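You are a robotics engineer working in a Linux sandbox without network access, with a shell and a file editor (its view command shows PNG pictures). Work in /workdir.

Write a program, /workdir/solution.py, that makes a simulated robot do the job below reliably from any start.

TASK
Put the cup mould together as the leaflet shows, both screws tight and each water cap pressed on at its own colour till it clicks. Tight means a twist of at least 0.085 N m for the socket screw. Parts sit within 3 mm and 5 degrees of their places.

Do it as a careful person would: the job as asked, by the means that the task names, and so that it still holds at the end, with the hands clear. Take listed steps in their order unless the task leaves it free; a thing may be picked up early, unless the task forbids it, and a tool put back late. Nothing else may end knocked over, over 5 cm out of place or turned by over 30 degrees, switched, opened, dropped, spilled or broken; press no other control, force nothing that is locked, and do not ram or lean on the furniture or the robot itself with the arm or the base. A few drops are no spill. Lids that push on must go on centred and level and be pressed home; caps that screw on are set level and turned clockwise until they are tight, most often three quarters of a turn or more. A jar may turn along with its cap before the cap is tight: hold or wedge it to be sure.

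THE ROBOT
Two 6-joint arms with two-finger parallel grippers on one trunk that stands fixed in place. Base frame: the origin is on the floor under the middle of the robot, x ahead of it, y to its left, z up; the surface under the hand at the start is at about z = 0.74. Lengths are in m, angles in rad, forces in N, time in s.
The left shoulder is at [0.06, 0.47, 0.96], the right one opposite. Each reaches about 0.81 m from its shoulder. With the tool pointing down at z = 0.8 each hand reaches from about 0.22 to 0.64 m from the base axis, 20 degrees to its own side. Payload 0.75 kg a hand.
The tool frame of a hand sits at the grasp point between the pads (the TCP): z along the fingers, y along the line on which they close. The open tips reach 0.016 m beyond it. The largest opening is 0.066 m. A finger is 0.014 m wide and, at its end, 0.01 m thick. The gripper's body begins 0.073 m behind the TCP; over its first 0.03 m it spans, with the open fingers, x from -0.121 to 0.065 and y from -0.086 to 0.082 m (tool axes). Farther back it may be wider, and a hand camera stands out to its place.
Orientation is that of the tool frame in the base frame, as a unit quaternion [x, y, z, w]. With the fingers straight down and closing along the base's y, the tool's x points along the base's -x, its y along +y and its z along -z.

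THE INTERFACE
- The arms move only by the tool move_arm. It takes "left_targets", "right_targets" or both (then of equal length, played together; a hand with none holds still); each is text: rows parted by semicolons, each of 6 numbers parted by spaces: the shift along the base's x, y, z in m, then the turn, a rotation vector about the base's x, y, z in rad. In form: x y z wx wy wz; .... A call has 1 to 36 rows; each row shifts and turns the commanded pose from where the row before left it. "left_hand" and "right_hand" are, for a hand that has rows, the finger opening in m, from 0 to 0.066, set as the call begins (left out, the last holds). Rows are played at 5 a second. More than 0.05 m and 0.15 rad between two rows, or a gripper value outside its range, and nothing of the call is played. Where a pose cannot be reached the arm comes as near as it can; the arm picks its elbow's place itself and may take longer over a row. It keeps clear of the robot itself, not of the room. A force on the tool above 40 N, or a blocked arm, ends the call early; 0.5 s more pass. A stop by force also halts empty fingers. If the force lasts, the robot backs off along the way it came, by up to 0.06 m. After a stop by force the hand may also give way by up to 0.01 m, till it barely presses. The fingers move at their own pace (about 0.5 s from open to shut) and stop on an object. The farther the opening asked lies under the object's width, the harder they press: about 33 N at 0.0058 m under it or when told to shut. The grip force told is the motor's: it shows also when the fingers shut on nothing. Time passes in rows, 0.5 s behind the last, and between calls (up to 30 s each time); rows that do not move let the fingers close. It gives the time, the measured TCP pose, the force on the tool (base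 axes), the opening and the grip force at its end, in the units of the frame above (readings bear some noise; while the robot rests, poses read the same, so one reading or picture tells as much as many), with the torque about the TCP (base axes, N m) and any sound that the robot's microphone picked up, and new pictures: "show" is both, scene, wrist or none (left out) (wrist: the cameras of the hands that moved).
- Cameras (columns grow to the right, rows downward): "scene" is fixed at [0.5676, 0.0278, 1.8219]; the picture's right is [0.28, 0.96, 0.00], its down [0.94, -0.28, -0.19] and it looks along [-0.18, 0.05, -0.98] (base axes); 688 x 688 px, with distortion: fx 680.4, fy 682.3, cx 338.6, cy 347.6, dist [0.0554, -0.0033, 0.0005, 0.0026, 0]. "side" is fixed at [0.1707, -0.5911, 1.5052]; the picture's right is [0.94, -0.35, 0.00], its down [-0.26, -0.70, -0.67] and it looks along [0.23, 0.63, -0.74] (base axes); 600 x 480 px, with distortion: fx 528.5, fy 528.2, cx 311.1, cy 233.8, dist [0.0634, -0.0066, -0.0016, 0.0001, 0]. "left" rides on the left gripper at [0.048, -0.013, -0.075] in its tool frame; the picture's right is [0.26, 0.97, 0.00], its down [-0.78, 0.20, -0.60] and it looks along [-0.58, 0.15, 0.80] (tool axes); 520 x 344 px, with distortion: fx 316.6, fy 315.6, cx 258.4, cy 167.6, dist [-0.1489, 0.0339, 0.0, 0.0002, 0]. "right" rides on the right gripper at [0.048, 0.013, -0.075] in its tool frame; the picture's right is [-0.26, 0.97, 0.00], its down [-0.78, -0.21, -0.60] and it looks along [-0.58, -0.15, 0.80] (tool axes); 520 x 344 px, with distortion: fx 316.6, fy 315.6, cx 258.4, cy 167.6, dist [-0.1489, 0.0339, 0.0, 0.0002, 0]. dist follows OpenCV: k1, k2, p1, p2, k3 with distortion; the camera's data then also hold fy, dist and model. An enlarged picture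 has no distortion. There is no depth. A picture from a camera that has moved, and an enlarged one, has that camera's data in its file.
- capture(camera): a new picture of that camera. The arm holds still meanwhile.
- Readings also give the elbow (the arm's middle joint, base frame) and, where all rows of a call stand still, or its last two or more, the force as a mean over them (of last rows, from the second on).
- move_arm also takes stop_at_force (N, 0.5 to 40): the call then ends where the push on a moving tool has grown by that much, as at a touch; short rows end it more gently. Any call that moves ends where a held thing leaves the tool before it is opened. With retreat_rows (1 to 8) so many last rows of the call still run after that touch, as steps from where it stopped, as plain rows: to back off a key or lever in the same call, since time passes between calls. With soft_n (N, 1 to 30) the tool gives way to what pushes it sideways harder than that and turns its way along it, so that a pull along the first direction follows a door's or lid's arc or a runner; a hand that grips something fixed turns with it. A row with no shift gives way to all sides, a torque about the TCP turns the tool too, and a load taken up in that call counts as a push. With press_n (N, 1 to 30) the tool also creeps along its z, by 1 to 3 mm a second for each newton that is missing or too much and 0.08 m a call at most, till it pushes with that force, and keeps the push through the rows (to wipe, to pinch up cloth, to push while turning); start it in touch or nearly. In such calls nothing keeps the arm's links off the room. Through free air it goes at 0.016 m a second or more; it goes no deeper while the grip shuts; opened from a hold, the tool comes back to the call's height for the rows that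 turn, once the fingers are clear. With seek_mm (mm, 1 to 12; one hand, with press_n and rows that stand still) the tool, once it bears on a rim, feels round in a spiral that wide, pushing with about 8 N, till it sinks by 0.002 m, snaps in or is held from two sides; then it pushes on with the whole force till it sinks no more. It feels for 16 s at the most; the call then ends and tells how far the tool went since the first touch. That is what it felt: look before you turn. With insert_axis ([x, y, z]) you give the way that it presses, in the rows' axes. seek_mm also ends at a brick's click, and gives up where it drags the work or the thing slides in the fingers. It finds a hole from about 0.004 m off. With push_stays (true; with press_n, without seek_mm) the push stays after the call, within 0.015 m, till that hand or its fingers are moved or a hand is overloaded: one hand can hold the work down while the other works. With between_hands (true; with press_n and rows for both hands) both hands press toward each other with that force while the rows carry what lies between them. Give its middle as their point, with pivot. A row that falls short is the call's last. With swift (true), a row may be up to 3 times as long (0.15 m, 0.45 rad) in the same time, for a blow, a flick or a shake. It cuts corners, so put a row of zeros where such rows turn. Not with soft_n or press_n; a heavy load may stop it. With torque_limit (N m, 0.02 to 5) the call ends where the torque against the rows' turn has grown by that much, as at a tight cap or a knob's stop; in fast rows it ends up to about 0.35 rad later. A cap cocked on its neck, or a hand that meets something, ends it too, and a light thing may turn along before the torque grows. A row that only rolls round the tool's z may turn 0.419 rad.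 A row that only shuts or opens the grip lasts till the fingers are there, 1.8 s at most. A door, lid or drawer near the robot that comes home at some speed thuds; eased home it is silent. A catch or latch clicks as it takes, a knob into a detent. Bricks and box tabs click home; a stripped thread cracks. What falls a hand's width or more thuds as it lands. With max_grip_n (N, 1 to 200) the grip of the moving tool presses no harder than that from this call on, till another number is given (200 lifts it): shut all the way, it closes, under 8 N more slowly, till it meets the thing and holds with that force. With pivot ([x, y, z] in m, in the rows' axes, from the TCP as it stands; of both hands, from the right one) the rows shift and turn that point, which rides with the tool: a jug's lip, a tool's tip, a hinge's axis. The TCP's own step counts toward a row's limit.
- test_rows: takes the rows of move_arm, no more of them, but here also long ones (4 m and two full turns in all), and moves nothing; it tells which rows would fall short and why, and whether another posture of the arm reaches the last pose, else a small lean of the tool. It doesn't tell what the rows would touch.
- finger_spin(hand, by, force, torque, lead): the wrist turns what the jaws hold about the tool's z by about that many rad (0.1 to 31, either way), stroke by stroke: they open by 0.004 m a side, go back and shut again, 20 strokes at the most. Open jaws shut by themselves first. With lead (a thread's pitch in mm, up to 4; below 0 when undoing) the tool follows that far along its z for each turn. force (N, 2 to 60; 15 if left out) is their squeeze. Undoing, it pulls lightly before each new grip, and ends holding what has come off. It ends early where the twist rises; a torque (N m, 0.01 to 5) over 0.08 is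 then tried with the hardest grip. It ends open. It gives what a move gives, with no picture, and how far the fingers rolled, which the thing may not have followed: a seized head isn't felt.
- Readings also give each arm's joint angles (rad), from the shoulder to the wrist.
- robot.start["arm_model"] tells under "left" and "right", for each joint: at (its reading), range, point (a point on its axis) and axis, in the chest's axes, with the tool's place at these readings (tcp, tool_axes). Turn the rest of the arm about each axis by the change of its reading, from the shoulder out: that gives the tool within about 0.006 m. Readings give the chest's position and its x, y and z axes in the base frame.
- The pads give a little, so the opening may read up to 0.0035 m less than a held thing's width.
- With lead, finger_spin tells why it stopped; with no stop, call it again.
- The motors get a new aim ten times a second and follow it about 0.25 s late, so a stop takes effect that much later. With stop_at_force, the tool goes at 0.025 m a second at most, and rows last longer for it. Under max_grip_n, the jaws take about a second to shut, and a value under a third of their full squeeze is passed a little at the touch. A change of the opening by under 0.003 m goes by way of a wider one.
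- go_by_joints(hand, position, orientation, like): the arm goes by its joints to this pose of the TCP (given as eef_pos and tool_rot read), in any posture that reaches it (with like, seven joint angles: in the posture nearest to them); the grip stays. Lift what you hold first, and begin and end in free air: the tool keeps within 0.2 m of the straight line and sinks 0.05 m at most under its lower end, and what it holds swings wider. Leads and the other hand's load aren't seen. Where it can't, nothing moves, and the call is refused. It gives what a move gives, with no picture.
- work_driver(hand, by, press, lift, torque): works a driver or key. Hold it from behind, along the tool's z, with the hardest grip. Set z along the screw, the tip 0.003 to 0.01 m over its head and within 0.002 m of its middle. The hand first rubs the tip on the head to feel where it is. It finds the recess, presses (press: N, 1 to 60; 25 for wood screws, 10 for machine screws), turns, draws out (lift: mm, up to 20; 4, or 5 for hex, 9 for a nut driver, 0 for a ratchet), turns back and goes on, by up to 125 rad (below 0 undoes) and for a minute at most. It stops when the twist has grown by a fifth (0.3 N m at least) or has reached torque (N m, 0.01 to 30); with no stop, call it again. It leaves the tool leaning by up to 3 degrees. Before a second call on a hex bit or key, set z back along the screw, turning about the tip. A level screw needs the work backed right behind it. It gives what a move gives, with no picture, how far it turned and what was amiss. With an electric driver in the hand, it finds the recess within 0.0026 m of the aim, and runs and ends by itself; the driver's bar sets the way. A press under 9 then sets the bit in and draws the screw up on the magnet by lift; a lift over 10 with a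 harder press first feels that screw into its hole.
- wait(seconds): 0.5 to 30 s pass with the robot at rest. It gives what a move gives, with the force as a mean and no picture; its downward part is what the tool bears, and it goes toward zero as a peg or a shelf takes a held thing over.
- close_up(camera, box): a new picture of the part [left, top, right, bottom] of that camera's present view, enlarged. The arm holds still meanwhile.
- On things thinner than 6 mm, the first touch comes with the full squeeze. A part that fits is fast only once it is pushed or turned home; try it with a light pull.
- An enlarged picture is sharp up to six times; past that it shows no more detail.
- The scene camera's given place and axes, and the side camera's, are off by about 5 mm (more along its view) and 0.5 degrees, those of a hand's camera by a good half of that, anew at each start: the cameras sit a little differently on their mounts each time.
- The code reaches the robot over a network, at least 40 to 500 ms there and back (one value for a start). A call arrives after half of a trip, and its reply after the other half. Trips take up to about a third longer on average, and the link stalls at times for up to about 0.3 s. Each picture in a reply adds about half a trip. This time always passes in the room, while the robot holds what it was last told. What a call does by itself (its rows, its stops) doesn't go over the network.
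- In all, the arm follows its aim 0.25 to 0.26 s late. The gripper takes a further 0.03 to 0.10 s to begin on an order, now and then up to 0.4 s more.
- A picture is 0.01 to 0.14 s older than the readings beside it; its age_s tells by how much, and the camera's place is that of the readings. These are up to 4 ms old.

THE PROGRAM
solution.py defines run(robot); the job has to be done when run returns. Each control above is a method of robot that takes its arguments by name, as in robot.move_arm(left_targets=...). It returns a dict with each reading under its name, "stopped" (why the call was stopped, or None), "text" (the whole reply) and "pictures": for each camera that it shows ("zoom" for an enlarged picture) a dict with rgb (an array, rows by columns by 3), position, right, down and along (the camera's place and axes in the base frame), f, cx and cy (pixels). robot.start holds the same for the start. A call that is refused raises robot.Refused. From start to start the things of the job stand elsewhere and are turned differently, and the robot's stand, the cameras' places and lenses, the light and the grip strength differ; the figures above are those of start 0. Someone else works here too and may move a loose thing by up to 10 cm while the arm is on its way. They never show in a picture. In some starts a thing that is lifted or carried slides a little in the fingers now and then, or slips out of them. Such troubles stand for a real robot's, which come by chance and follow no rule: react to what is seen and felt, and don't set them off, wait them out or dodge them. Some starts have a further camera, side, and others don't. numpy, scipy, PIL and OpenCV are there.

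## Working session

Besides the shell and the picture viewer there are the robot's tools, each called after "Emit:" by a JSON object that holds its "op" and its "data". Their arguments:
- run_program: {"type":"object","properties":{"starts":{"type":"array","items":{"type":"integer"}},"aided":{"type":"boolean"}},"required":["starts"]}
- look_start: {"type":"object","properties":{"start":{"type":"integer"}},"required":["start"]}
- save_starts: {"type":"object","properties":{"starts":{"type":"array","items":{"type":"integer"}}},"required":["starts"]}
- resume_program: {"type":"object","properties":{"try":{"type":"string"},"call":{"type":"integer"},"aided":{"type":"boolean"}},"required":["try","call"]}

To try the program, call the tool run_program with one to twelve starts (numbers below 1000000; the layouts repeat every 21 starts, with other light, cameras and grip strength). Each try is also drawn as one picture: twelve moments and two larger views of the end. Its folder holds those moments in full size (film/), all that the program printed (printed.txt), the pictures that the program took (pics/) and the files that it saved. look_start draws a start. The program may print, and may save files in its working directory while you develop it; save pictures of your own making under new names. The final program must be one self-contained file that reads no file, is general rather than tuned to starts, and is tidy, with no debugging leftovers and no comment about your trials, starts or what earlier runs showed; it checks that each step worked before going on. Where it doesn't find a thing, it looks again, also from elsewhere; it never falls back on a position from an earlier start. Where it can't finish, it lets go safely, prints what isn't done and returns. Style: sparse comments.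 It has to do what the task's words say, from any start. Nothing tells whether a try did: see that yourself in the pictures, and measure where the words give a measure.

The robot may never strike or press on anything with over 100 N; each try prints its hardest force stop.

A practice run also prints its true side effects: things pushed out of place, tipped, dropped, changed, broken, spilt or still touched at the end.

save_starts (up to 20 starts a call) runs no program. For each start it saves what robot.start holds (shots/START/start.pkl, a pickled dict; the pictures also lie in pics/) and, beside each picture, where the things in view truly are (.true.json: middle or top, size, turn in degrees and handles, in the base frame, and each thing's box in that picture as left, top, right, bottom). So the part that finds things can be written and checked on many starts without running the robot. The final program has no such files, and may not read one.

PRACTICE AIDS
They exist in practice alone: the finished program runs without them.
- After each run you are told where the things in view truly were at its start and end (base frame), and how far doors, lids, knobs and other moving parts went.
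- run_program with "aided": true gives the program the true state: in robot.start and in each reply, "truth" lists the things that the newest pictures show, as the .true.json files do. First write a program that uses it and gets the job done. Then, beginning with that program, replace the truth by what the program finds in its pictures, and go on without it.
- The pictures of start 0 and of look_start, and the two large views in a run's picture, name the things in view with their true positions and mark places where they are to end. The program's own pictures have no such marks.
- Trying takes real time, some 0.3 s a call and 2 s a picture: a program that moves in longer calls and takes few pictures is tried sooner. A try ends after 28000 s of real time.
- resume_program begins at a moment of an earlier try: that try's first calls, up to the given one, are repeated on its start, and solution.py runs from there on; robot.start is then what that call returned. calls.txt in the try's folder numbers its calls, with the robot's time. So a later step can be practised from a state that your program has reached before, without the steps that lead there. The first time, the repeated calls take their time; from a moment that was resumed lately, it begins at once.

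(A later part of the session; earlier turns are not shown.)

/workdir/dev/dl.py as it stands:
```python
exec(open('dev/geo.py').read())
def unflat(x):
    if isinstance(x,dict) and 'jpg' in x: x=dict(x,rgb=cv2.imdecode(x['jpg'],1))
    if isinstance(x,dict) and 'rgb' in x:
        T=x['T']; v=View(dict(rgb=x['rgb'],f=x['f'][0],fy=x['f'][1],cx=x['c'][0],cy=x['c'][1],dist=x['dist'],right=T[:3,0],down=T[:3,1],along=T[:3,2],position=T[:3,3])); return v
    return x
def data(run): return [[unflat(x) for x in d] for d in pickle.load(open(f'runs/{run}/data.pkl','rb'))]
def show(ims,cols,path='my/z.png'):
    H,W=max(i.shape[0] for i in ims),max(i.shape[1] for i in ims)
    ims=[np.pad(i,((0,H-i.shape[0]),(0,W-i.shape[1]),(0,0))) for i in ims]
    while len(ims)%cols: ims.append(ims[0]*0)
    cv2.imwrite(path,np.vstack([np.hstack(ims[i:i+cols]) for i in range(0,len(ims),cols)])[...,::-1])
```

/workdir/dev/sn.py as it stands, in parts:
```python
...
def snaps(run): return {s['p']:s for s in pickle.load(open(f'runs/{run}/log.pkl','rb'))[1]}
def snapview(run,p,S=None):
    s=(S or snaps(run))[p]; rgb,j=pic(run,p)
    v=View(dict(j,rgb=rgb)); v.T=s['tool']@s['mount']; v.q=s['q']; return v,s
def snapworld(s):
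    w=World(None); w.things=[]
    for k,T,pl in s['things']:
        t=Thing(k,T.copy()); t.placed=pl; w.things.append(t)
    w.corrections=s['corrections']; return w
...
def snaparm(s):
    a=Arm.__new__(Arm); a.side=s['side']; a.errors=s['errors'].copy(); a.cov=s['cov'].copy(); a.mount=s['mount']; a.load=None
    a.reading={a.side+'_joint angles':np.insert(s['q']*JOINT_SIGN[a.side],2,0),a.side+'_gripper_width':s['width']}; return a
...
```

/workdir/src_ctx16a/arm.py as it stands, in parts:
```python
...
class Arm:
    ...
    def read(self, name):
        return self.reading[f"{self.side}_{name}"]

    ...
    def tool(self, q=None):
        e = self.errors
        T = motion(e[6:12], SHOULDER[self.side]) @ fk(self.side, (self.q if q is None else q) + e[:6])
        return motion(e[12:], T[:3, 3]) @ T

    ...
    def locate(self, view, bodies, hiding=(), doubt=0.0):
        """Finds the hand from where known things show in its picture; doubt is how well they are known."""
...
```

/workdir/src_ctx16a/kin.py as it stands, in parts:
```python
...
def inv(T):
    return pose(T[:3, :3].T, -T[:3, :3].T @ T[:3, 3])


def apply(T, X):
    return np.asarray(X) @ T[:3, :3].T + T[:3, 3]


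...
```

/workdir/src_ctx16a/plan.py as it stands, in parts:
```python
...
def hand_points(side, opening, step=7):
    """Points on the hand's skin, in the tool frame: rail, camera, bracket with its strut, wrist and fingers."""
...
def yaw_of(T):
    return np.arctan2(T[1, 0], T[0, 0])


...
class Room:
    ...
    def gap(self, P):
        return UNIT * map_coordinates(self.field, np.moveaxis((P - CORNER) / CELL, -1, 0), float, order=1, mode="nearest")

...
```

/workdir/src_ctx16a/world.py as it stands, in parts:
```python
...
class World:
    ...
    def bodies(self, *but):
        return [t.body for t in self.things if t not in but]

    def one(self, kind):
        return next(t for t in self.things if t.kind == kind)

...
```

```bash
cd /workdir; for s in 84; do awk '/\] blue cap/{f=1} f' runs/033_start$s/log.txt | grep -v -E "locate|top |in hand" | cut -c1-200 | head -120; done
```

```text
[1193 p280 2793s 3275r 256c] blue cap left 0.0 [(np.float64(0.2), np.float64(-0.92), 0.036, 0.055, 0.025, 0.0), (np.float64(0.9), np.float64(0.79), 0.036, 0.055, 0.082, 0.0)] [0.2894 0.1891 0.74  ] [0
[1197 p281 2812s 3283r 256c]    seen blue cap 0.62 1.0 [ 0.4 -0.8 -0. ]
[1199 p282 2816s 3285r 256c]    seen blue cap 0.6 1.0 [ 0.4  0.2 -0. ]
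[1199 p282 2816s 3285r 257c]    room 4.0 4.0 [0. 0. 0.]
[1201 p282 2821s 3287r 257c]    at grasp [ 0.2 -0.4  0.1 -7.6 -6.3 -2. ]
[1202 p282 2822s 3287r 257c]    gripped 0.0199 33.7 [ 0.3 -0.6  0.1 -8.4 -6.9  0. ]
[1203 p282 2827s 3290r 257c]    lifted 0.0199 [-0.7, -1.0, -3.9]
[1204 p283 2827s 3291r 257c]    wide 0.72 0.73 [  0.3  -0.1   1.3 -21.6 -16.8  -0. ]
[1208 p285 2837s 3299r 258c]    hover [ 0.13 -1.45 22.31 -0.18 -0.83  0.09]
[1214 p285 2847s 3305r 258c]    ready [ 1.12 -0.93  1.88  0.07 -0.97 -0.63] [-0.43 -0.95]
[1215 p285 2848s 3306r 258c]    touch [ 1.88 -1.26 16.88 -0.02 -1.15 -0.69] [-0.6, 1.4, 1.6]
[1216 p285 2852s 3309r 258c]    rubbed [-0.39  0.49 12.44  0.03 -0.51 -1.15] [2.3, -2.5, 1.3]
[1217 p286 2852s 3310r 259c]    now at [ 0.25  0.05 13.22  0.09 -0.82 -1.22]
[1218 p286 2857s 3313r 259c]    rubbed [ 0.54  0.08 11.71  0.09 -0.88 -1.45] [0.5, 0.2, 0.2]
[1219 p287 2857s 3314r 259c]    now at [ 0.26  0.07 11.76  0.1  -0.94 -1.45]
[1220 p287 2860s 3318r 259c]    down [ 0.74 -0.49  6.61 -0.06 -0.42 -0.44] [-6.0, 4.9, 8.2]
[1221 p287 2862s 3323r 259c]    down [ 1.43  0.12  6.36  0.1  -0.47 -0.3 ] [-8.3, 7.5, 11.7]
[1222 p287 2864s 3328r 259c]    pressed 6 [ 2.19  0.17  6.86  0.1  -0.58 -0.3 ] [-8.5, 6.7, 16.2]
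[1223 p288 2864s 3329r 260c]    sits [ 1.43  0.28  6.37  0.15 -0.6  -0.32]
[1224 p288 2866s 3336r 260c]    down [ 1.02 -0.12  5.69  0.02 -0.26 -0.49] [-12.2, 10.6, 12.9]
[1225 p288 2870s 3346r 260c]    pressed 10 [ 1.06 -0.44  6.25 -0.35 -0.11 -0.68] [-0.8, 1.3, 17.2]
[1226 p289 2870s 3348r 260c]    sits [ 1.47 -0.    6.26 -0.29 -0.15 -0.63]
[1228 p290 2873s 3352r 260c]    hover [-1.75  0.01 16.63 -0.13  0.69 -0.39]
[1234 p290 2883s 3357r 260c]    ready [ 1.36  0.57  4.53  0.54 -0.22 -0.79] [-0.01  0.65]
[1235 p290 2884s 3358r 260c]    touch [-0.3   0.84 15.75  0.62  0.07 -0.62] [-0.3, 0.1, 2.8]
[1236 p290 2888s 3361r 260c]    rubbed [ 0.62  0.4  12.47  0.62  0.02 -0.79] [-0.2, 0.2, 1.9]
[1237 p291 2888s 3362r 261c]    now at [ 0.29 -0.14 11.36  0.61  0.03 -0.81]
[1238 p291 2891s 3365r 261c]    down [ 1.07 -0.68  5.57  0.07 -0.18 -0.72] [-1.4, 1.7, 13.4]
[1239 p291 2893s 3369r 261c]    down [ 1.6  -0.63  6.05  0.08 -0.41 -0.83] [-1.3, 2.1, 14.3]
[1240 p291 2895s 3372r 261c]    pressed 6 [ 1.6  -0.63  6.05  0.08 -0.41 -0.83] [-2.5, 2.0, 17.0]
[1241 p292 2895s 3374r 261c]    sits [ 1.41 -0.38  6.3   0.13 -0.49 -0.82]
[1242 p292 2897s 3379r 261c]    down [ 1.41 -0.38  6.3   0.13 -0.49 -0.82] [-6.1, 4.3, 11.0]
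[1243 p292 2901s 3390r 261c]    pressed 10 [ 0.85 -0.33  6.18 -0.18 -0.05 -1.35] [-6.7, 7.7, 16.6]
[1244 p293 2901s 3391r 261c]    sits [ 1.19 -0.38  6.36 -0.15 -0.11 -1.34]
[1246 p294 2904s 3396r 262c]    hover [ 0.84 -0.7  21.23  0.25 -0.27 -0.25]
[1252 p294 2914s 3402r 262c]    ready [ 1.68 -2.    2.83 -0.09 -0.51 -0.34] [-1.08 -1.85]
[1253 p294 2916s 3403r 262c]    touch [ 1.59 -2.4  17.33 -0.19 -0.45 -0.17] [0.4, -0.2, 1.7]
[1254 p294 2920s 3405r 262c]    rubbed [-0.31  0.26 12.87 -0.04  0.07 -0.34] [-0.3, 0.2, 1.1]
[1255 p295 2920s 3406r 262c]    now at [ 0.2   0.17 13.64 -0.    0.15 -0.37]
[1256 p295 2925s 3409r 262c]    rubbed [ 0.23  0.18 13.13 -0.01  0.15 -0.6 ] [0.0, -0.9, 1.9]
[1257 p296 2925s 3410r 263c]    now at [ 0.16  0.19 12.56  0.01  0.24 -0.59]
[1258 p296 2930s 3412r 263c]    rubbed [ 0.24 -0.19 11.56 -0.1   0.24 -0.7 ] [0.4, -0.7, 2.0]
[1259 p297 2930s 3414r 263c]    now at [ 0.21  0.09 11.61 -0.05  0.14 -0.73]
[1260 p297 2933s 3418r 263c]    down [ 1.07  1.13  5.72  0.   -0.42 -0.32] [-0.5, 1.7, 14.0]
[1261 p297 2935s 3422r 263c]    down [ 1.51  1.17  5.7   0.01 -0.53 -0.32] [-3.0, 2.2, 13.1]
[1262 p297 2936s 3426r 263c]    pressed 6 [ 1.89  0.19  6.22  0.01 -0.53 -0.32] [-6.9, 6.1, 14.2]
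[1263 p298 2936s 3428r 264c]    sits [ 1.44  0.26  6.11  0.03 -0.58 -0.31]
[1264 p298 2939s 3434r 264c]    down [ 1.44  0.26  6.11  0.03 -0.58 -0.31] [-9.8, 7.9, 11.4]
[1265 p298 2943s 3444r 264c]    pressed 10 [ 0.9   1.22  6.49 -0.02 -0.07 -0.54] [-5.9, 6.0, 16.1]
[1266 p299 2943s 3446r 264c]    sits [ 1.16  0.44  6.25 -0.01 -0.1  -0.6 ]
[1268 p300 2946s 3451r 265c]    hover [ 1.09  0.16 21.52  0.12 -0.44 -0.31]
[1274 p300 2956s 3457r 265c]    ready [-0.38  0.63  0.06  0.25  0.05  0.4 ] [0.16 0.73]
[1275 p300 2958s 3457r 265c]    touch [-0.58  0.42 16.07  0.2   0.11  0.43] [-2.1, 1.7, 1.4]
[1276 p300 2962s 3459r 265c]    rubbed [ 0.49  0.13 13.05  0.09  0.04  0.2 ] [0.3, -0.7, 1.4]
[1277 p301 2962s 3461r 265c]    now at [ 0.22  0.2  12.03  0.1   0.14  0.24]
[1278 p301 2967s 3463r 265c]    rubbed [ 0.27  0.21 11.02  0.1   0.14  0.07] [0.6, -1.8, 0.8]
[1279 p302 2967s 3465r 266c]    now at [ 0.22  0.14 11.26  0.12  0.12  0.05]
[1280 p302 2970s 3468r 266c]    down [ 1.56 -0.12  6.19  0.03 -0.17 -0.29] [-3.2, 3.2, 12.1]
[1281 p302 2972s 3473r 266c]    down [ 1.38  0.87  6.19  0.04 -0.23 -0.18] [-3.8, 3.6, 15.6]
[1282 p302 2973s 3477r 266c]    pressed 6 [ 0.76  0.82  5.18  0.04 -0.23 -0.18] [-1.7, 1.7, 17.4]
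[1283 p303 2973s 3479r 266c]    sits [ 1.43  0.25  6.17  0.05 -0.35 -0.22]
[1284 p303 2976s 3484r 266c]    down [ 1.45 -0.12  6.18 -0.05 -0.36 -0.16] [-3.2, 3.0, 12.6]
[1285 p303 2979s 3493r 266c]    pressed 10 [ 1.47 -0.56  6.72 -0.32 -0.2  -0.3 ] [1.1, 0.4, 18.7]
[1286 p304 2979s 3495r 267c]    sits [ 1.14 -0.12  6.26 -0.28 -0.14 -0.27]
[1288 p305 2982s 3501r 267c]    hover [-1.55  1.38 20.    0.04  0.47 -0.26]
[1294 p305 2993s 3506r 267c]    ready [ 1.65  0.11  6.24 -0.16 -0.32  0.11] [-0.65  0.56]
[1295 p305 2995s 3507r 267c]    touch [-1.01  0.52 15.31 -0.08  0.49 -0.26] [-0.7, 0.3, 2.0]
[1296 p305 2999s 3509r 267c]    rubbed [ 0.26  0.01 12.78  0.03  0.38 -0.55] [0.7, -0.8, 2.1]
[1297 p306 2999s 3510r 268c]    now at [ 0.21  0.24 12.6   0.05  0.5  -0.51]
[1298 p306 3004s 3513r 268c]    rubbed [ 0.23  0.63 11.59  0.15  0.5  -0.68] [-1.1, 0.6, 2.7]
[1299 p307 3004s 3514r 268c]    now at [ 0.2   0.23 11.59  0.13  0.47 -0.71]
[1300 p307 3007s 3518r 268c]    down [ 0.83  0.33  5.72 -0.09  0.05 -0.5 ] [-1.3, 1.0, 14.8]
[1301 p307 3009s 3523r 268c]    down [ 1.15  0.35  5.7  -0.07 -0.12 -0.44] [-2.6, 2.5, 15.1]
[1302 p307 3010s 3527r 268c]    pressed 6 [ 0.84  0.32  5.2  -0.06 -0.11 -0.21] [-4.3, 4.0, 18.3]
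[1303 p308 3010s 3528r 269c]    sits [ 1.46  0.35  6.1  -0.03 -0.42 -0.22]
[1304 p308 3013s 3534r 269c]    down [ 1.46  0.34  6.1  -0.03 -0.42 -0.11] [-6.7, 5.5, 13.7]
[1305 p308 3017s 3542r 269c]    pressed 10 [ 1.6   0.92  7.14  0.11 -0.29 -0.14] [-0.7, 0.6, 18.0]
[1306 p309 3017s 3543r 269c]    sits [ 1.1   0.46  6.46  0.07 -0.24 -0.13]
[1310 p310 3023s 3551r 270c]    placed blue cap False 0.8 [ 0.6 -0.4  0.2  2.7  2.5 -0. ]
[1310 p310 3023s 3551r 270c] TROUBLE the blue cap does not go home
[1312 p310 3029s 3553r 270c] blue cap left 8.0 [(np.float64(0.6), np.float64(0.0), 0.036, 0.055, 0.082, 0.0), (np.float64(0.7), np.float64(0.92), 0.036, 0.055, 0.082, 0.0)] [0.4193 0.156  0.7522] [0.4
[1314 p311 3034s 3555r 271c]    seen blue cap 0.61 1.0 [ 0.  -0.1  0. ]
[1316 p312 3037s 3558r 271c]    seen blue cap 0.62 1.0 [ 0.2 -0.5  0. ]
[1316 p312 3037s 3558r 271c]    room 4.0 4.0 [0. 0. 0.]
[1318 p312 3042s 3559r 271c]    at grasp [ 0.4 -0.1  0.4 -3.3 -6.5  2.4]
[1319 p312 3043s 3560r 271c]    gripped 0.0199 33.4 [ 0.3 -0.3 -0.  -4.9 -7.9 -5.2]
[1320 p312 3048s 3563r 271c]    lifted 0.0199 [0.4, -0.9, -3.9]
[1321 p313 3048s 3564r 272c]    wide 0.71 0.72 [ -0.1   0.2   1.3 -34.5 -33.4  -0.2]
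[1325 p315 3057s 3571r 273c]    hover [ 0.41 -0.21 21.45  0.09 -0.16  0.2 ]
[1331 p315 3069s 3577r 273c]    ready [-2.17  0.04  1.22  0.21  0.28 -0.83] [-2.06  1.68]
[1332 p315 3070s 3578r 273c]    touch [-2.17  0.04 17.22  0.21  0.28 -0.83] [-1.4, 1.5, 4.7]
[1333 p315 3074s 3580r 273c]    rubbed [ 0.02 -0.13 14.22  0.17 -0.   -0.72] [-0.3, -0.4, 2.5]
[1334 p316 3074s 3581r 273c]    now at [ 0.32  0.07 14.11  0.2  -0.37 -0.73]
[1335 p316 3079s 3583r 273c]    rubbed [ 0.57 -0.64 12.68 -0.   -0.41 -0.49] [2.7, -1.7, 2.0]
[1336 p317 3079s 3584r 274c]    now at [ 0.25 -0.   12.14  0.06 -0.34 -0.49]
[1337 p317 3084s 3587r 274c]    rubbed [ 0.66  0.3  11.68  0.16 -0.34 -0.56] [-0.6, 0.3, 0.9]
[1338 p318 3084s 3588r 274c]    now at [ 0.28  0.05 11.31  0.14 -0.29 -0.56]
[1339 p318 3087s 3589r 274c]    down [ 0.72 -0.39  1.47 -0.   -0.05  0.08] [-3.9, 2.1, 3.6]
[1340 p318 3089s 3590r 274c]       TEXT heard: snap
[1340 p318 3089s 3590r 274c]    down [ 0.99  0.43  0.36 -0.03 -0.33 -0.18] [1.9, -1.3, 8.1]
[1341 p318 3090s 3591r 274c]    pressed 6 [ 0.99  0.43  0.36 -0.03 -0.33 -0.18] [1.4, -1.5, 9.9]
[1342 p319 3090s 3593r 275c]    sits [ 1.44  0.06  0.61 -0.03 -1.43 -0.21]
[1346 p320 3097s 3597r 276c]    placed blue cap True 0.66 [ 0.4 -0.  -0.1  5.8  2.5 -0. ]
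[1350 p320 3114s 3602r 276c] NOTE end
```

```bash
cd /workdir; cat dev/t8.py; cat dev/log.py; for s in 84 163 102 91 97 99 89 85 86 93 104; do echo "== $s"; awk '/\] (blue|red) cap/{f=1} f' runs/033_start$s/log.txt | grep -E "\] (blue|red) cap|sits|heard|placed" | cut -c1-170 | sed 's/np.float64//g' | awk '{ if ($0 ~ /sits/) {c++; if (c<=2) print} else {c=0; print} }'; done
```

```text
exec(open('dev/sn.py').read())
def log(*a): pass
run,p,n=sys.argv[1],int(sys.argv[2]),int(sys.argv[3])
S=snaps(run); L=pickle.load(open(f'runs/{run}/log.pkl','rb'))[0]
s=S[p]; a=snaparm(s); w=snapworld(s); v,_=snapview(run,p,S); a.locate(v,w.bodies(w.one('leaflet')),doubt=0.001); R=w.one('rack').T
print([((inv(R)@t.T)[:3,3]*1e3).round(1) for t in w.things if t.kind in('screw','pillar') and not t.placed], s['width'])
i=[k for k,l in enumerate(L) if l[0]==s['side'] and np.allclose(l[2],s['q'],atol=1e-9)][0]
for l in L[i:i+n]:
    T=a.tool(l[6]); G=a.tool(l[3]); P=apply(T,hand_points(a.side,s['width'],3)); g=gap(P,w.bodies(*[t for t in w.things if t.kind=='screw']),0.02); k=g.argmin()
    print(int(l[1]),(apply(inv(R)@T,PINCH)*1e3).round(1),'goal',(apply(inv(R)@G,PINCH)*1e3).round(1),'gap',round(g[k]*1e3,1),(apply(inv(T),P[k])*1e3).round(),'cmd-q',((l[5]-l[6])*1e3).round(),'band',(l[7]*1e3).round())
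print((inv(R)@T).round(2))


import pickle, time, traceback
np.set_printoptions(precision=4, suppress=True, linewidth=200)
LOG, SNAPS, NOTES, WORLD, DATA = [], [], [], [], []
def dump():
    pickle.dump((LOG, SNAPS), open('log.pkl', 'wb'))
    pickle.dump(DATA, open('data.pkl', 'wb'))
def keep(*d):
    if len(DATA) < 170:
        DATA.append([dict(jpg=cv2.imencode('.jpg', x.rgb, [cv2.IMWRITE_JPEG_QUALITY, 93])[1], T=x.T, f=x.f, c=x.c, dist=x.dist) if isinstance(x, View) else x for x in d])
CALLS = [0, 0.0, time.time(), 0]
LOGFILE = []
def log(*a):
    head = f"[{CALLS[0]} p{CALLS[3]} {CALLS[1]:.0f}s {time.time() - CALLS[2]:.0f}r {time.process_time():.0f}c]"
    print(head, *a, flush=True, file=LOGFILE[0] if LOGFILE else None)
    if str(a[0]).startswith(("TROUBLE", "NOTE")):
        NOTES.append(head + " " + " ".join(map(str, a))[:110])
def snapshot(arm):
    w = WORLD[0]
    SNAPS.append(dict(p=CALLS[3], side=arm.side, q=arm.q, errors=arm.errors.copy(), cov=arm.cov.copy(), mount=arm.mount, width=arm.width,
                      load=w.things.index(arm.load) if arm.load in w.things else None, grip=arm.grip, tool=arm.tool(),
                      things=[(t.kind, t.T.copy(), t.placed) for t in w.things], corrections=dict(w.corrections)))
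TRUTH = {}
def tell_truth(kind):
    for x in TRUTH.get("last", []):
        if {"collar": "locating", "ring": "stripper ring", "red cap": "red water", "blue cap": "blue water"}.get(kind, kind) in x["name"]:
            log("      TRUE", {k: v for k, v in x.items() if k not in ("box", "handles")})
class Late(Exception): pass
class Counted:
    def __init__(s, robot):
        s.robot, s.start, s.Refused = robot, robot.start, robot.Refused
        s.seen = {}
    def __getattr__(s, name):
        def f(**k):
            CALLS[0] += 1
            if time.time() - CALLS[2] > 4200: raise Late()
            r = getattr(s.robot, name)(**k)
            if r.get("truth"): TRUTH["last"] = r["truth"]
            CALLS[1] = r.get("t", CALLS[1])
            CALLS[3] += bool(r.get("pictures"))
            if name not in ("capture", "close_up"):
                odd = [l for l in r["text"].split("\n") if not l.startswith(("t:", "left_", "right_", "chest", "stops so far")) and "joints allow" not in l]
                if odd: log("      TEXT", " | ".join(odd)[:300])
            for x in r.get("truth") or []:
                if "screw" in x["name"] and x["foot_top_z"][0] > 0.8:
                    key = tuple(np.round(x["centre"][:2], 2)); val = (x["foot_top_z"], x.get("yaw"))
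                    if s.seen.get(key) != val and x["foot_top_z"][0] < 0.815: s.seen[key] = val; log("      TRUTH", x["centre"], x["foot_top_z"], x.get("yaw"))
            return r
        return f
== 84
[1154 p268 2696s 3215r 247c] red cap right 29.0 [((0.3), (1.17), 0.036, 0.055, 0.025, 0.0), ((1.3), (3.01), 0.036, 0.055, 0.082, 0
[1183 p277 2769s 3260r 253c]    sits [ 1.34  0.07  1.18 -0.35 -0.34  0.18]
[1186 p278 2776s 3265r 254c]    sits [ 1.42  0.02  0.91  0.18  0.27 -0.05]
[1187 p278 2782s 3267r 254c]       TEXT heard: snap
[1188 p279 2782s 3268r 254c]    sits [ 1.62 -0.28  0.18 -0.03 -1.95 -0.12]
[1192 p280 2788s 3272r 255c]    placed red cap True 0.66 [ 0.1  0.1  0.8 -1.2  1.9 -0. ]
[1193 p280 2793s 3275r 256c] blue cap left 0.0 [((0.2), (-0.92), 0.036, 0.055, 0.025, 0.0), ((0.9), (0.79), 0.036, 0.055, 0.082, 0
[1223 p288 2864s 3329r 260c]    sits [ 1.43  0.28  6.37  0.15 -0.6  -0.32]
[1226 p289 2870s 3348r 260c]    sits [ 1.47 -0.    6.26 -0.29 -0.15 -0.63]
[1310 p310 3023s 3551r 270c]    placed blue cap False 0.8 [ 0.6 -0.4  0.2  2.7  2.5 -0. ]
[1312 p310 3029s 3553r 270c] blue cap left 8.0 [((0.6), (0.0), 0.036, 0.055, 0.082, 0.0), ((0.7), (0.92), 0.036, 0.055, 0.082, 0.0
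[1340 p318 3089s 3590r 274c]       TEXT heard: snap
[1342 p319 3090s 3593r 275c]    sits [ 1.44  0.06  0.61 -0.03 -1.43 -0.21]
[1346 p320 3097s 3597r 276c]    placed blue cap True 0.66 [ 0.4 -0.  -0.1  5.8  2.5 -0. ]
== 163
[1218 p294 2534s 3133r 276c] red cap right 36.0 [((1.3), (1.96), 0.036, 0.055, 0.025, 0.0), ((1.8), (3.14), 0.036, 0.055, 0.082, 0
[1254 p303 2611s 3181r 282c]    sits [ 1.15  0.02  1.34 -0.1  -0.25  0.1 ]
[1256 p303 2617s 3184r 282c]       TEXT heard: snap
[1257 p304 2617s 3185r 282c]    sits [ 1.21 -0.31  0.39  0.08  0.14 -0.09]
[1261 p305 2622s 3189r 283c]    placed red cap True 0.74 [ 0.2  0.4  0.7 -2.1 -1.4 -0. ]
[1262 p305 2628s 3191r 284c] blue cap left 0.0 [((0.2), (-0.79), 0.036, 0.055, 0.025, 0.0), ((0.7), (0.65), 0.036, 0.055, 0.082, 0
[1288 p312 2686s 3230r 288c]       TEXT heard: snap
[1289 p313 2686s 3231r 288c]    sits [ 1.02  0.15  0.33 -0.04 -0.58 -0.48]
[1293 p314 2691s 3234r 289c]    placed blue cap True 0.75 [ 0.4 -0.4  0.3 -6.   0.  -0. ]
== 102
[1081 p259 2384s 2889r 238c] red cap left 22.0 [((0.7), (0.0), 0.036, 0.055, 0.025, 0.0), ((2.7), (1.96), 0.036, 0.055, 0.082, 0.0
[1108 p266 2437s 2925r 241c]       TEXT heard: snap
[1109 p267 2437s 2926r 242c]    sits [ 1.81  0.31 -0.1  -0.04 -1.62 -0.02]
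[1113 p268 2443s 2930r 242c]    placed red cap True 0.72 [ 0.3  0.1  0.  -0.6  3.7  0. ]
[1114 p268 2448s 2932r 242c] blue cap left 0.0 [((0.2), (-0.26), 0.036, 0.055, 0.025, 0.0), ((0.8), (0.79), 0.036, 0.055, 0.082, 0
[1142 p276 2501s 2982r 246c]    sits [ 1.56  0.06  6.39  0.11 -0.93 -0.46]
[1145 p277 2507s 3003r 246c]    sits [ 0.89  0.49  7.17 -0.06 -0.09 -1.26]
[1219 p298 2632s 3215r 255c]    placed blue cap False 0.8 [ 0.3 -0.5  1.7  9.8  1.4  0. ]
[1221 p298 2638s 3218r 255c] blue cap left 8.0 [((0.5), (-0.13), 0.036, 0.055, 0.08, 0.0), ((0.8), (0.92), 0.036, 0.055, 0.082, 0.
[1250 p306 2692s 3254r 260c]    sits [ 1.12  0.17  2.05 -0.02 -0.89  0.08]
[1251 p306 2695s 3256r 260c]       TEXT heard: snap
[1253 p307 2699s 3259r 261c]    sits [ 1.25 -0.07  1.48  0.1  -2.23 -0.22]
[1257 p308 2704s 3262r 261c]    placed blue cap True 0.7 [ 0.4 -0.4  1.  12.5 -0.3  0. ]
== 91
[1289 p332 3161s 3928r 392c] red cap left 0.0 [((2.3), (1.57), 0.036, 0.055, 0.038, 0.0), ((0.7), (0.13), 0.036, 0.055, 0.025, 0.0
[1315 p338 3219s 3960r 397c] red cap right 0.0 [((0.7), (-0.26), 0.036, 0.055, 0.025, 0.0), ((0.7), (2.49), 0.036, 0.055, 0.082, 0
[1344 p345 3295s 4001r 401c]       TEXT heard: snap
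[1345 p346 3295s 4002r 402c]    sits [-0.08 -0.47  0.79 -0.08  0.51 -0.17]
[1346 p346 3297s 4003r 402c]       TEXT heard: pop
[1349 p347 3301s 4006r 403c]    placed red cap True 0.62 [ 0.  -0.   0.8  2.4  0.5  0. ]
[1350 p347 3306s 4009r 403c] blue cap left 0.0 [((0.2), (-0.92), 0.036, 0.055, 0.025, 0.0), ((0.7), (0.65), 0.036, 0.055, 0.082, 0
[1382 p355 3383s 4050r 407c]       TEXT heard: snap
[1384 p356 3385s 4052r 408c]    sits [0.37 0.18 0.1  0.02 0.32 0.44]
[1388 p357 3391s 4055r 408c]    placed blue cap True 0.71 [ 0.4 -0.3 -0.7  5.4  3.4 -0. ]
== 97
[1151 p263 2584s 3024r 229c] red cap left 22.0 [((1.3), (0.14), 0.036, 0.055, 0.025, 0.0), ((2.7), (1.83), 0.036, 0.055, 0.082, 0.
[1177 p270 2637s 3060r 232c]    sits [ 1.14  0.3   1.11 -0.23 -0.35  0.19]
[1179 p270 2643s 3064r 232c]       TEXT heard: snap
[1180 p271 2643s 3065r 233c]    sits [ 1.68  0.27 -0.05  0.12 -0.24  0.5 ]
[1184 p272 2650s 3069r 233c]    placed red cap True 0.72 [ 0.1  0.   0.6 -1.1  4.8 -0. ]
[1185 p272 2655s 3072r 234c] blue cap left 0.0 [((0.2), (-0.52), 0.036, 0.055, 0.025, 0.0), ((1.1), (0.79), 0.036, 0.055, 0.082, 0
[1215 p280 2717s 3121r 238c]    sits [ 1.23  0.66  5.8   0.1  -0.6  -0.38]
[1218 p281 2724s 3142r 239c]    sits [ 1.16  0.61  5.93 -0.22  0.2  -0.54]
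[1291 p300 2856s 3343r 249c]    placed blue cap False 0.75 [ 0.9 -0.7 -0.8  0.7 -3.7 -5.7]
[1293 p300 2863s 3346r 249c] blue cap left 8.0 [((1.2), (0.14), 0.036, 0.055, 0.083, 0.0), ((0.8), (0.92), 0.036, 0.055, 0.082, 0.
[1333 p312 2940s 3398r 255c]    sits [ 0.9  -0.28  1.3   0.15 -0.83  0.18]
[1335 p312 2946s 3402r 255c]       TEXT heard: snap
[1336 p313 2946s 3404r 256c]    sits [ 1.64  0.08  0.37 -0.02 -0.98  0.47]
[1340 p314 2952s 3411r 256c]    placed blue cap True 0.58 [ 0.2 -0.1 -0.2  1.2  5.4  0. ]
== 99
[1307 p316 2680s 3510r 285c] red cap right 15.0 [((1.3), (0.26), 0.036, 0.055, 0.025, 0.0), ((0.7), (2.36), 0.036, 0.055, 0.082, 0
[1340 p324 2750s 3549r 290c]    sits [ 1.34 -0.21  1.33 -0.07  0.18 -0.33]
[1343 p325 2756s 3554r 290c]    sits [ 0.43 -0.08  2.01 -0.04 -1.   -0.11]
[1345 p325 2762s 3557r 290c]       TEXT heard: snap
[1346 p326 2762s 3558r 290c]    sits [ 1.22 -0.03  0.15  0.19 -0.59 -0.13]
[1350 p327 2767s 3561r 291c]    placed red cap True 0.64 [ 0.2  0.2  0.7 -1.3  5.8  0. ]
[1351 p327 2771s 3563r 291c] blue cap left 0.0 [((0.7), (-1.57), 0.036, 0.055, 0.038, 0.0), ((0.7), (0.79), 0.036, 0.055, 0.082, 0
[1380 p334 2830s 3595r 295c]    sits [ 1.2   0.4   1.24  0.09 -0.64 -0.15]
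[1382 p334 2836s 3605r 295c]       TEXT heard: snap
[1383 p335 2836s 3606r 296c]    sits [ 0.96 -0.04  0.17  0.02  0.03 -0.14]
[1387 p336 2842s 3613r 297c]    placed blue cap True 0.73 [ 0.4 -0.4 -1.  -4.   7.4 -0. ]
== 89
[1099 p269 2652s 3091r 235c] red cap left 0.0 [((0.2), (-0.78), 0.036, 0.055, 0.025, 0.0), ((1.3), (-0.26), 0.036, 0.055, 0.082, 0
[1122 p275 2704s 3125r 239c]       TEXT heard: snap
[1124 p276 2706s 3128r 240c]    sits [ 1.09  0.16 -0.37 -0.   -0.86  0.16]
[1128 p277 2712s 3132r 240c]    placed red cap True 0.63 [ 0.2 -0.2  0.   3.2 -1.6  0. ]
[1129 p277 2718s 3135r 241c] blue cap left 0.0 [((0.2), (-0.13), 0.036, 0.055, 0.025, 0.0), ((0.9), (0.79), 0.036, 0.055, 0.082, 0
[1160 p285 2783s 3186r 245c]    sits [ 1.51  0.59  5.49  0.05 -1.14  0.03]
[1163 p286 2790s 3206r 245c]    sits [ 1.03  0.89  5.78 -0.09  0.1  -0.46]
[1257 p314 2977s 3449r 259c]    placed blue cap False 0.77 [  0.7  -0.5  -0.4   2.6  -4.7 -14.7]
[1259 p314 2984s 3452r 260c] blue cap left 8.0 [((1.0), (0.15), 0.036, 0.055, 0.082, 0.0), ((0.8), (0.92), 0.036, 0.055, 0.082, 0.
[1289 p323 3045s 3491r 264c]    sits [ 1.53  0.07  1.32 -0.02 -0.85 -0.1 ]
[1292 p324 3052s 3495r 265c]    sits [ 1.37 -0.01  0.99  0.24 -0.11  0.04]
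[1295 p325 3062s 3501r 265c]       TEXT heard: snap
[1296 p326 3062s 3503r 266c]    sits [ 1.8   0.17  0.06  0.37 -3.92 -0.1 ]
[1300 p327 3069s 3507r 267c]    placed blue cap True 0.63 [ 0.4 -0.3 -0.4 -3.1  7.1  0. ]
== 85
[1055 p251 2437s 2968r 221c] red cap right 0.0 [((0.2), (0.92), 0.036, 0.055, 0.025, 0.0), ((0.8), (2.62), 0.036, 0.055, 0.082, 0.
[1084 p258 2504s 3009r 225c]    sits [ 0.84 -0.42  1.17  0.11 -0.53  0.03]
[1086 p258 2510s 3013r 225c]       TEXT heard: snap
[1087 p259 2510s 3015r 225c]    sits [ 0.36 -0.36  0.17 -0.05  0.63  0.36]
[1091 p260 2516s 3019r 226c]    placed red cap True 0.66 [ 0.1  0.2 -0.5  3.   1.8  0. ]
[1092 p260 2521s 3022r 226c] blue cap left 0.0 [((0.2), (-0.52), 0.036, 0.055, 0.038, 0.0), ((0.7), (0.65), 0.036, 0.055, 0.082, 0
[1121 p267 2590s 3062r 230c]       TEXT heard: snap
[1122 p268 2590s 3064r 230c]    sits [ 0.66  0.1   0.91 -0.05 -0.22  0.  ]
[1126 p269 2596s 3068r 231c]    placed blue cap True 0.82 [ 0.5 -0.3 -0.3  8.1  1.  -0. ]
== 86
[935 p232 2335s 2815r 223c] red cap right 0.0 [((0.2), (1.05), 0.036, 0.055, 0.025, 0.0), ((0.7), (2.49), 0.036, 0.055, 0.082, 0.0
[961 p239 2390s 2866r 226c]    sits [ 1.67 -0.48  5.58  0.12 -0.95  0.22]
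[964 p240 2397s 2892r 227c]    sits [ 1.25 -0.81  5.62 -0.03 -0.07  0.46]
[975 p243 2420s 2913r 228c]       TEXT heard: snap
[976 p244 2420s 2914r 228c]    sits [ 0.94 -0.16 -0.2  -0.07  0.09  0.15]
[980 p245 2427s 2919r 229c]    placed red cap True 0.56 [ 0.4  0.  -0.5 -6.1  1.2 -0. ]
[981 p245 2432s 2922r 229c] blue cap left 0.0 [((0.2), (-0.79), 0.036, 0.055, 0.025, 0.0), ((0.7), (0.52), 0.036, 0.055, 0.082, 0.
[1010 p253 2505s 2967r 233c]    sits [ 0.55  0.34  1.63  0.04  0.57 -0.05]
[1013 p254 2512s 2972r 234c]    sits [-0.15 -0.07  1.53 -0.19  0.41  0.09]
[1018 p255 2525s 2980r 234c]       TEXT heard: snap
[1019 p256 2525s 2982r 234c]    sits [ 0.57  0.04  0.24 -0.04  0.07 -0.04]
[1023 p257 2532s 2985r 235c]    placed blue cap True 0.73 [ 0.  -0.6 -0.2  2.2  4.3  0. ]
== 93
[1094 p260 2480s 3080r 230c] red cap right 8.0 [((0.2), (1.18), 0.036, 0.055, 0.025, 0.0), ((0.7), (2.36), 0.036, 0.055, 0.082, 0.
[1121 p267 2531s 3115r 234c]    sits [ 1.28  0.42  1.43  0.21 -0.59  0.01]
[1123 p267 2538s 3118r 234c]       TEXT heard: snap
[1124 p268 2538s 3120r 235c]    sits [ 1.74 -0.03  0.89 -0.11 -3.02  0.16]
[1128 p269 2544s 3125r 235c]    placed red cap True 0.7 [ 0.5  0.4  0.2  1.1  8.2 -0. ]
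[1129 p269 2549s 3127r 236c] blue cap left 0.0 [((0.2), (-0.65), 0.036, 0.055, 0.025, 0.0), ((0.8), (0.65), 0.036, 0.055, 0.082, 0
[1158 p276 2612s 3173r 241c]    sits [ 1.06  0.29  1.26  0.14 -0.35  0.04]
[1161 p277 2619s 3186r 241c]    sits [ 0.87  0.08  0.74 -0.06  0.61  0.22]
[1162 p277 2623s 3195r 241c]       TEXT heard: snap
[1163 p278 2623s 3197r 242c]    sits [ 0.25  0.12 -0.14 -0.09  1.06  0.27]
[1167 p279 2630s 3205r 242c]    placed blue cap True 0.69 [ 0.5 -0.2 -1.4  5.1  2.6 -0. ]
== 104
[1024 p250 2303s 2888r 247c] red cap right 8.0 [((0.2), (1.18), 0.036, 0.055, 0.025, 0.0), ((0.7), (2.36), 0.036, 0.055, 0.082, 0.
[1055 p257 2370s 2934r 250c]    sits [ 1.2  -0.09  1.87  0.05 -1.3   0.01]
[1058 p258 2377s 2951r 251c]    sits [ 0.91 -0.11  1.98  0.03 -0.11 -0.11]
[1200 p298 2637s 3540r 270c]    placed red cap False 0.75 [ 0.8  0.7  0.7  7.1 -2.  -2.9]
[1202 p298 2643s 3542r 271c] red cap right 0.0 [((1.0), (0.13), 0.036, 0.055, 0.081, 0.0), ((0.7), (2.49), 0.036, 0.055, 0.082, 0.
[1233 p306 2700s 3578r 276c]    sits [ 0.58 -0.44  1.4   0.11  0.7   0.1 ]
[1236 p307 2706s 3585r 276c]    sits [-0.79 -0.45  1.77  0.03  0.5  -0.09]
[1237 p307 2708s 3586r 276c]       TEXT heard: snap
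[1239 p308 2712s 3589r 277c]    sits [ 0.04 -0.28  0.42  0.24  0.22  0.06]
[1243 p309 2718s 3592r 277c]    placed red cap True 0.7 [ 0.3  0.1 -0.1  2.8  2.6 -0. ]
[1244 p309 2722s 3594r 278c] blue cap left 15.0 [((1.7), (-0.0), 0.036, 0.055, 0.042, 0.0), ((0.7), (0.65), 0.036, 0.055, 0.082, 0
[1278 p318 2798s 3638r 283c]    sits [ 0.7  -0.01  1.57 -0.08 -0.6   0.3 ]
[1280 p318 2805s 3641r 283c]       TEXT heard: snap
[1281 p319 2805s 3643r 283c]    sits [ 1.18  0.09  0.75  0.07 -1.71  0.03]
[1285 p320 2810s 3646r 284c]    placed blue cap True 0.76 [ 0.3 -0.4  0.2 -5.3  5.7  0. ]
```

```bash
cd /workdir; export OMP_NUM_THREADS=1 OPENBLAS_NUM_THREADS=1; grep -H "heard" runs/0{24,29,33}_*/log.txt | sed 's/\[.*TEXT//' | awk -F: '{print $3 $4}' | sort | uniq -c; grep -H -B6 -A4 "heard.*pop" runs/0*/log.txt | cut -c1-200 | head -60; cat dev/sn.py
```

```text
      1  pop
     42  snap
      1  thud | stopped in row 19 (left hand) the held thing left the tool; the commanded pose is now the measured one
      1  thud | stopped in row 29 (left hand) the held thing left the tool; the commanded pose is now the measured one
      1  thud | stopped in row 4 (left hand) the held thing left the tool; the commanded pose is now the measured one
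runs/033_start91/log.txt-[1344 p345 3295s 4001r 401c]       TEXT heard: snap
runs/033_start91/log.txt-[1344 p345 3295s 4001r 401c]    pressed 6 [ 0.81 -0.31  0.56 -0.12 -0.07 -0.08] [2.4, 0.4, 11.2]
runs/033_start91/log.txt-[1345 p346 3295s 4002r 401c]    in hand 0.6 [ 0.06 -0.21 -0.35] [-0.01  0.36  0.  ]
runs/033_start91/log.txt-[1345 p346 3295s 4002r 402c]    locate 124 0.75 [-0.3 -0.6  0.5 -0.5  1.2 -2.9] 2.1
runs/033_start91/log.txt-[1345 p346 3295s 4002r 402c]    top 0.86 [-0.48  1.42]
runs/033_start91/log.txt-[1345 p346 3295s 4002r 402c]    sits [-0.08 -0.47  0.79 -0.08  0.51 -0.17]
runs/033_start91/log.txt:[1346 p346 3297s 4003r 402c]       TEXT heard: pop
runs/033_start91/log.txt-[1349 p347 3301s 4006r 402c]    locate 358 0.75 [ 0.1  1.1 -0.3  2.3 -1.2  0.9] 2.2
runs/033_start91/log.txt-[1349 p347 3301s 4006r 402c]    top 0.8 [-0.45  1.64]
runs/033_start91/log.txt-[1349 p347 3301s 4006r 403c]    placed red cap True 0.62 [ 0.  -0.   0.8  2.4  0.5  0. ]
runs/033_start91/log.txt-[1350 p347 3306s 4009r 403c] blue cap left 0.0 [(np.float64(0.2), np.float64(-0.92), 0.036, 0.055, 0.025, 0.0), (np.float64(0.7), np.float64(0.65), 0.036, 0.055, 0.082, 0.0)] 
exec(open('dev/dl.py').read())
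def picfiles(run): return sorted((f for f in glob.glob(f'runs/{run}/pics/*.png') if '/000_' not in f),key=lambda f:int(f.split('/')[-1].split('_')[0]))
def pic(run,p):
    f=picfiles(run)[p-1]; j=json.load(open(f[:-3]+'json')) if os.path.exists(f[:-3]+'json') else None
    return cv2.imread(f)[...,::-1].copy(),j
import os
def snaps(run): return {s['p']:s for s in pickle.load(open(f'runs/{run}/log.pkl','rb'))[1]}
def snapview(run,p,S=None):
    s=(S or snaps(run))[p]; rgb,j=pic(run,p)
    v=View(dict(j,rgb=rgb)); v.T=s['tool']@s['mount']; v.q=s['q']; return v,s
def snapworld(s):
    w=World(None); w.things=[]
    for k,T,pl in s['things']:
        t=Thing(k,T.copy()); t.placed=pl; w.things.append(t)
    w.corrections=s['corrections']; return w
def sceneview(run,p,corr,white=None):
    rgb,j=pic(run,p); v=View(dict(j,rgb=rgb)); v.T=corr@v.T; v.white=table_colour(v) if white is None else white; return v
def snaparm(s):
    a=Arm.__new__(Arm); a.side=s['side']; a.errors=s['errors'].copy(); a.cov=s['cov'].copy(); a.mount=s['mount']; a.load=None
    a.reading={a.side+'_joint angles':np.insert(s['q']*JOINT_SIGN[a.side],2,0),a.side+'_gripper_width':s['width']}; return a
def handview(run,p,S,w):
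    v,s=snapview(run,p,S); a=snaparm(s); a.locate(v,w.bodies(w.one('leaflet')),doubt=0.001); v.white=table_colour(v,[a.own_fingers(),*w.bodies()]); return v,a
```

```bash
cd /workdir; export OMP_NUM_THREADS=1 OPENBLAS_NUM_THREADS=1; cat > dev/t9.py <<'E'
exec(open('dev/sn.py').read())
def log(*a): pass
for a in sys.argv[1:]:
    st,p=a.split(':'); run=f'033_start{st}'; S=snaps(run); s=S[int(p)]; arm=snaparm(s); w=snapworld(s); v,_=snapview(run,int(p),S)
    load=w.things[s['load']]
    arm.locate(v,[t.body for t in w.things if t.placed or t.kind in('base','rack','holder')],[load.body])
    T=arm.tool(); P=apply(T,hand_points(arm.side,s['width'],2)); g=gap(P,w.bodies(load),0.03); B=w.one('base').T
    L=apply(inv(T),P)*1e3
    print(a,s['side'],'w',s['width'],'lean',np.degrees(np.arccos(-T[2,2])).round(1),'hdg',np.degrees(yaw_of(inv(B)@T)).round(), 'tcp',((inv(B)@T)[:3,3]*1e3).round(1))
    for name,m in (('tip',L[:,2]>-8),('fing',(L[:,2]<=-8)&(L[:,2]>-45)),('root',(L[:,2]<=-45)&(L[:,2]>-73.5)),('body',L[:,2]<=-73.5)):
        k=np.flatnonzero(m)[g[m].argmin()]; print('    ',name,round(g[k]*1e3,1),L[k].round(),(apply(inv(B),P[k])*1e3).round())
E
python3 dev/t9.py 84:288 102:276 97:280 89:285 86:239 104:258 84:319 163:313 99:335 85:268 86:244 93:278 91:346; grep -n "^134[0-9]" runs/033_start91/calls.txt
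```

```text
84:288 left w 0.0199 lean 1.1 hdg -135.0 tcp [-109.1  -32.9   38.1]
     tip 5.4 [  3. -10.  15.] [-104.  -42.   23.]
     fing 0.6 [-24. -14. -44.] [-82. -26.  82.]
     root -0.2 [-25. -15. -46.] [-80. -25.  84.]
     body 21.6 [-24. -36. -74.] [-66. -40. 112.]
102:276 left w 0.0197 lean 1.3 hdg -135.0 tcp [-109.1  -33.2   39.6]
     tip 5.4 [  3. -10.  15.] [-105.  -43.   24.]
     fing 1.8 [-23. -14. -44.] [-81. -26.  83.]
     root 1.0 [-25. -15. -46.] [-80. -26.  85.]
     body 22.9 [-24. -36. -74.] [-65. -41. 113.]
97:280 left w 0.0198 lean 1.1 hdg -135.0 tcp [-110.3  -33.7   38.7]
     tip 5.0 [  3. -10.   7.] [-106.  -43.   32.]
     fing 0.8 [-24. -14. -44.] [-83. -27.  82.]
     root 0.3 [-25. -15. -46.] [-81. -26.  84.]
     body 22.3 [-24. -16. -74.] [-81. -27. 112.]
89:285 left w 0.0198 lean 1.6 hdg -135.0 tcp [-109.6  -32.9   38. ]
     tip 5.0 [  3. -10.  15.] [-105.  -42.   23.]
     fing -0.2 [-23. -14. -44.] [-82. -26.  81.]
     root -0.7 [-25. -15. -46.] [-81. -25.  83.]
     body 21.3 [-24. -16. -74.] [-80. -26. 111.]
86:239 right w 0.0196 lean 1.7 hdg -37.0 tcp [107.6 -32.3  39. ]
     tip 5.3 [ 8. 10.  7.] [108. -45.  32.]
     fing 2.8 [-24.  14. -44.] [ 79. -29.  82.]
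     root 2.2 [-27.  15. -48.] [ 76. -27.  86.]
     body 28.2 [-24. -36. -74.] [108.  12. 112.]
104:258 right w 0.0197 lean 4.4 hdg -45.0 tcp [109.  -32.9  35.9]
     tip 5.5 [ 3. 10.  3.] [104. -42.  32.]
     fing 0.8 [-23.  14. -44.] [ 85. -29.  82.]
     root 0.2 [-25.  15. -46.] [ 83. -28.  84.]
     body 25.1 [  8.  16. -74.] [108. -54. 109.]
84:319 left w 0.0199 lean 5.5 hdg -128.0 tcp [-110.4  -33.9   33.3]
     tip 5.0 [ -6. -15.  15.] [-94. -37.  19.]
     fing 3.0 [-23. -14. -44.] [-87. -28.  79.]
     root 1.5 [-26. -15. -48.] [-85. -26.  84.]
     body 20.7 [-28. -35. -75.] [-70. -39. 111.]
163:313 left w 0.0202 lean 0.8 hdg -143.0 tcp [-109.   -33.6   32.6]
     tip 5.0 [ -6. -20.  15.] [-92. -46.  17.]
     fing 3.6 [-23. -15. -44.] [-81. -31.  76.]
     root 2.0 [-28. -16. -50.] [-76. -29.  82.]
     body 17.1 [-32. -25. -75.] [-68. -33. 107.]
99:335 left w 0.0194 lean 2.3 hdg -135.0 tcp [-112.2  -36.3   32.8]
     tip 5.1 [ -6. -20.  15.] [-94. -46.  17.]
     fing 2.4 [-24. -14. -44.] [-84. -29.  76.]
     root 0.1 [-28. -16. -50.] [-80. -26.  82.]
     body 16.5 [-32. -25. -75.] [-70. -29. 107.]
85:268 left w 0.0197 lean 1.7 hdg -143.0 tcp [-109.4  -33.9   32.7]
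     tip 5.0 [-6. 20. 15.] [-117.  -15.   17.]
     fing 4.0 [-22. -14. -42.] [-83. -31.  74.]
     root 4.5 [-28. -16. -50.] [-76. -29.  82.]
     body 16.7 [-32.  -7. -75.] [-78. -19. 107.]
86:244 right w 0.0196 lean 1.6 hdg -37.0 tcp [107.7 -32.8  33.3]
     tip 5.5 [  3. -10.  15.] [116. -27.  18.]
     fing 3.6 [-23.  14. -44.] [ 79. -29.  77.]
     root 2.0 [-28.  16. -50.] [ 75. -28.  82.]
     body 22.4 [-24.  36. -74.] [ 65. -46. 106.]
93:278 left w 0.0194 lean 1.5 hdg -142.0 tcp [-107.4  -32.4   33.3]
     tip 5.4 [ -7. -10.  -4.] [-95. -36.  37.]
     fing 2.8 [-24. -14. -44.] [-79. -28.  77.]
     root 1.0 [-28. -16. -50.] [-75. -27.  83.]
     body 17.5 [-32.  -5. -75.] [-78. -15. 107.]
91:346 right w 0.0199 lean 0.2 hdg -38.0 tcp [108.6 -33.1  34.5]
     tip 5.3 [ 3. 10. 15.] [105. -43.  19.]
     fing 3.4 [-23.  14. -44.] [ 81. -30.  78.]
     root 1.8 [-28.  16. -50.] [ 77. -29.  84.]
     body 24.3 [-24.  36. -74.] [ 67. -47. 108.]
1340:1340 3288.7 s move_arm
1341:1341 3288.9 s capture
1342:1342 3292.1 s move_arm
1343:1343 3293.5 s move_arm
1344:1344 3295.0 s move_arm
1345:1345 3295.3 s capture
1346:1346 3297.1 s move_arm
1347:1347 3298.3 s move_arm
1348:1348 3300.9 s move_arm
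1349:1349 3301.2 s capture
```

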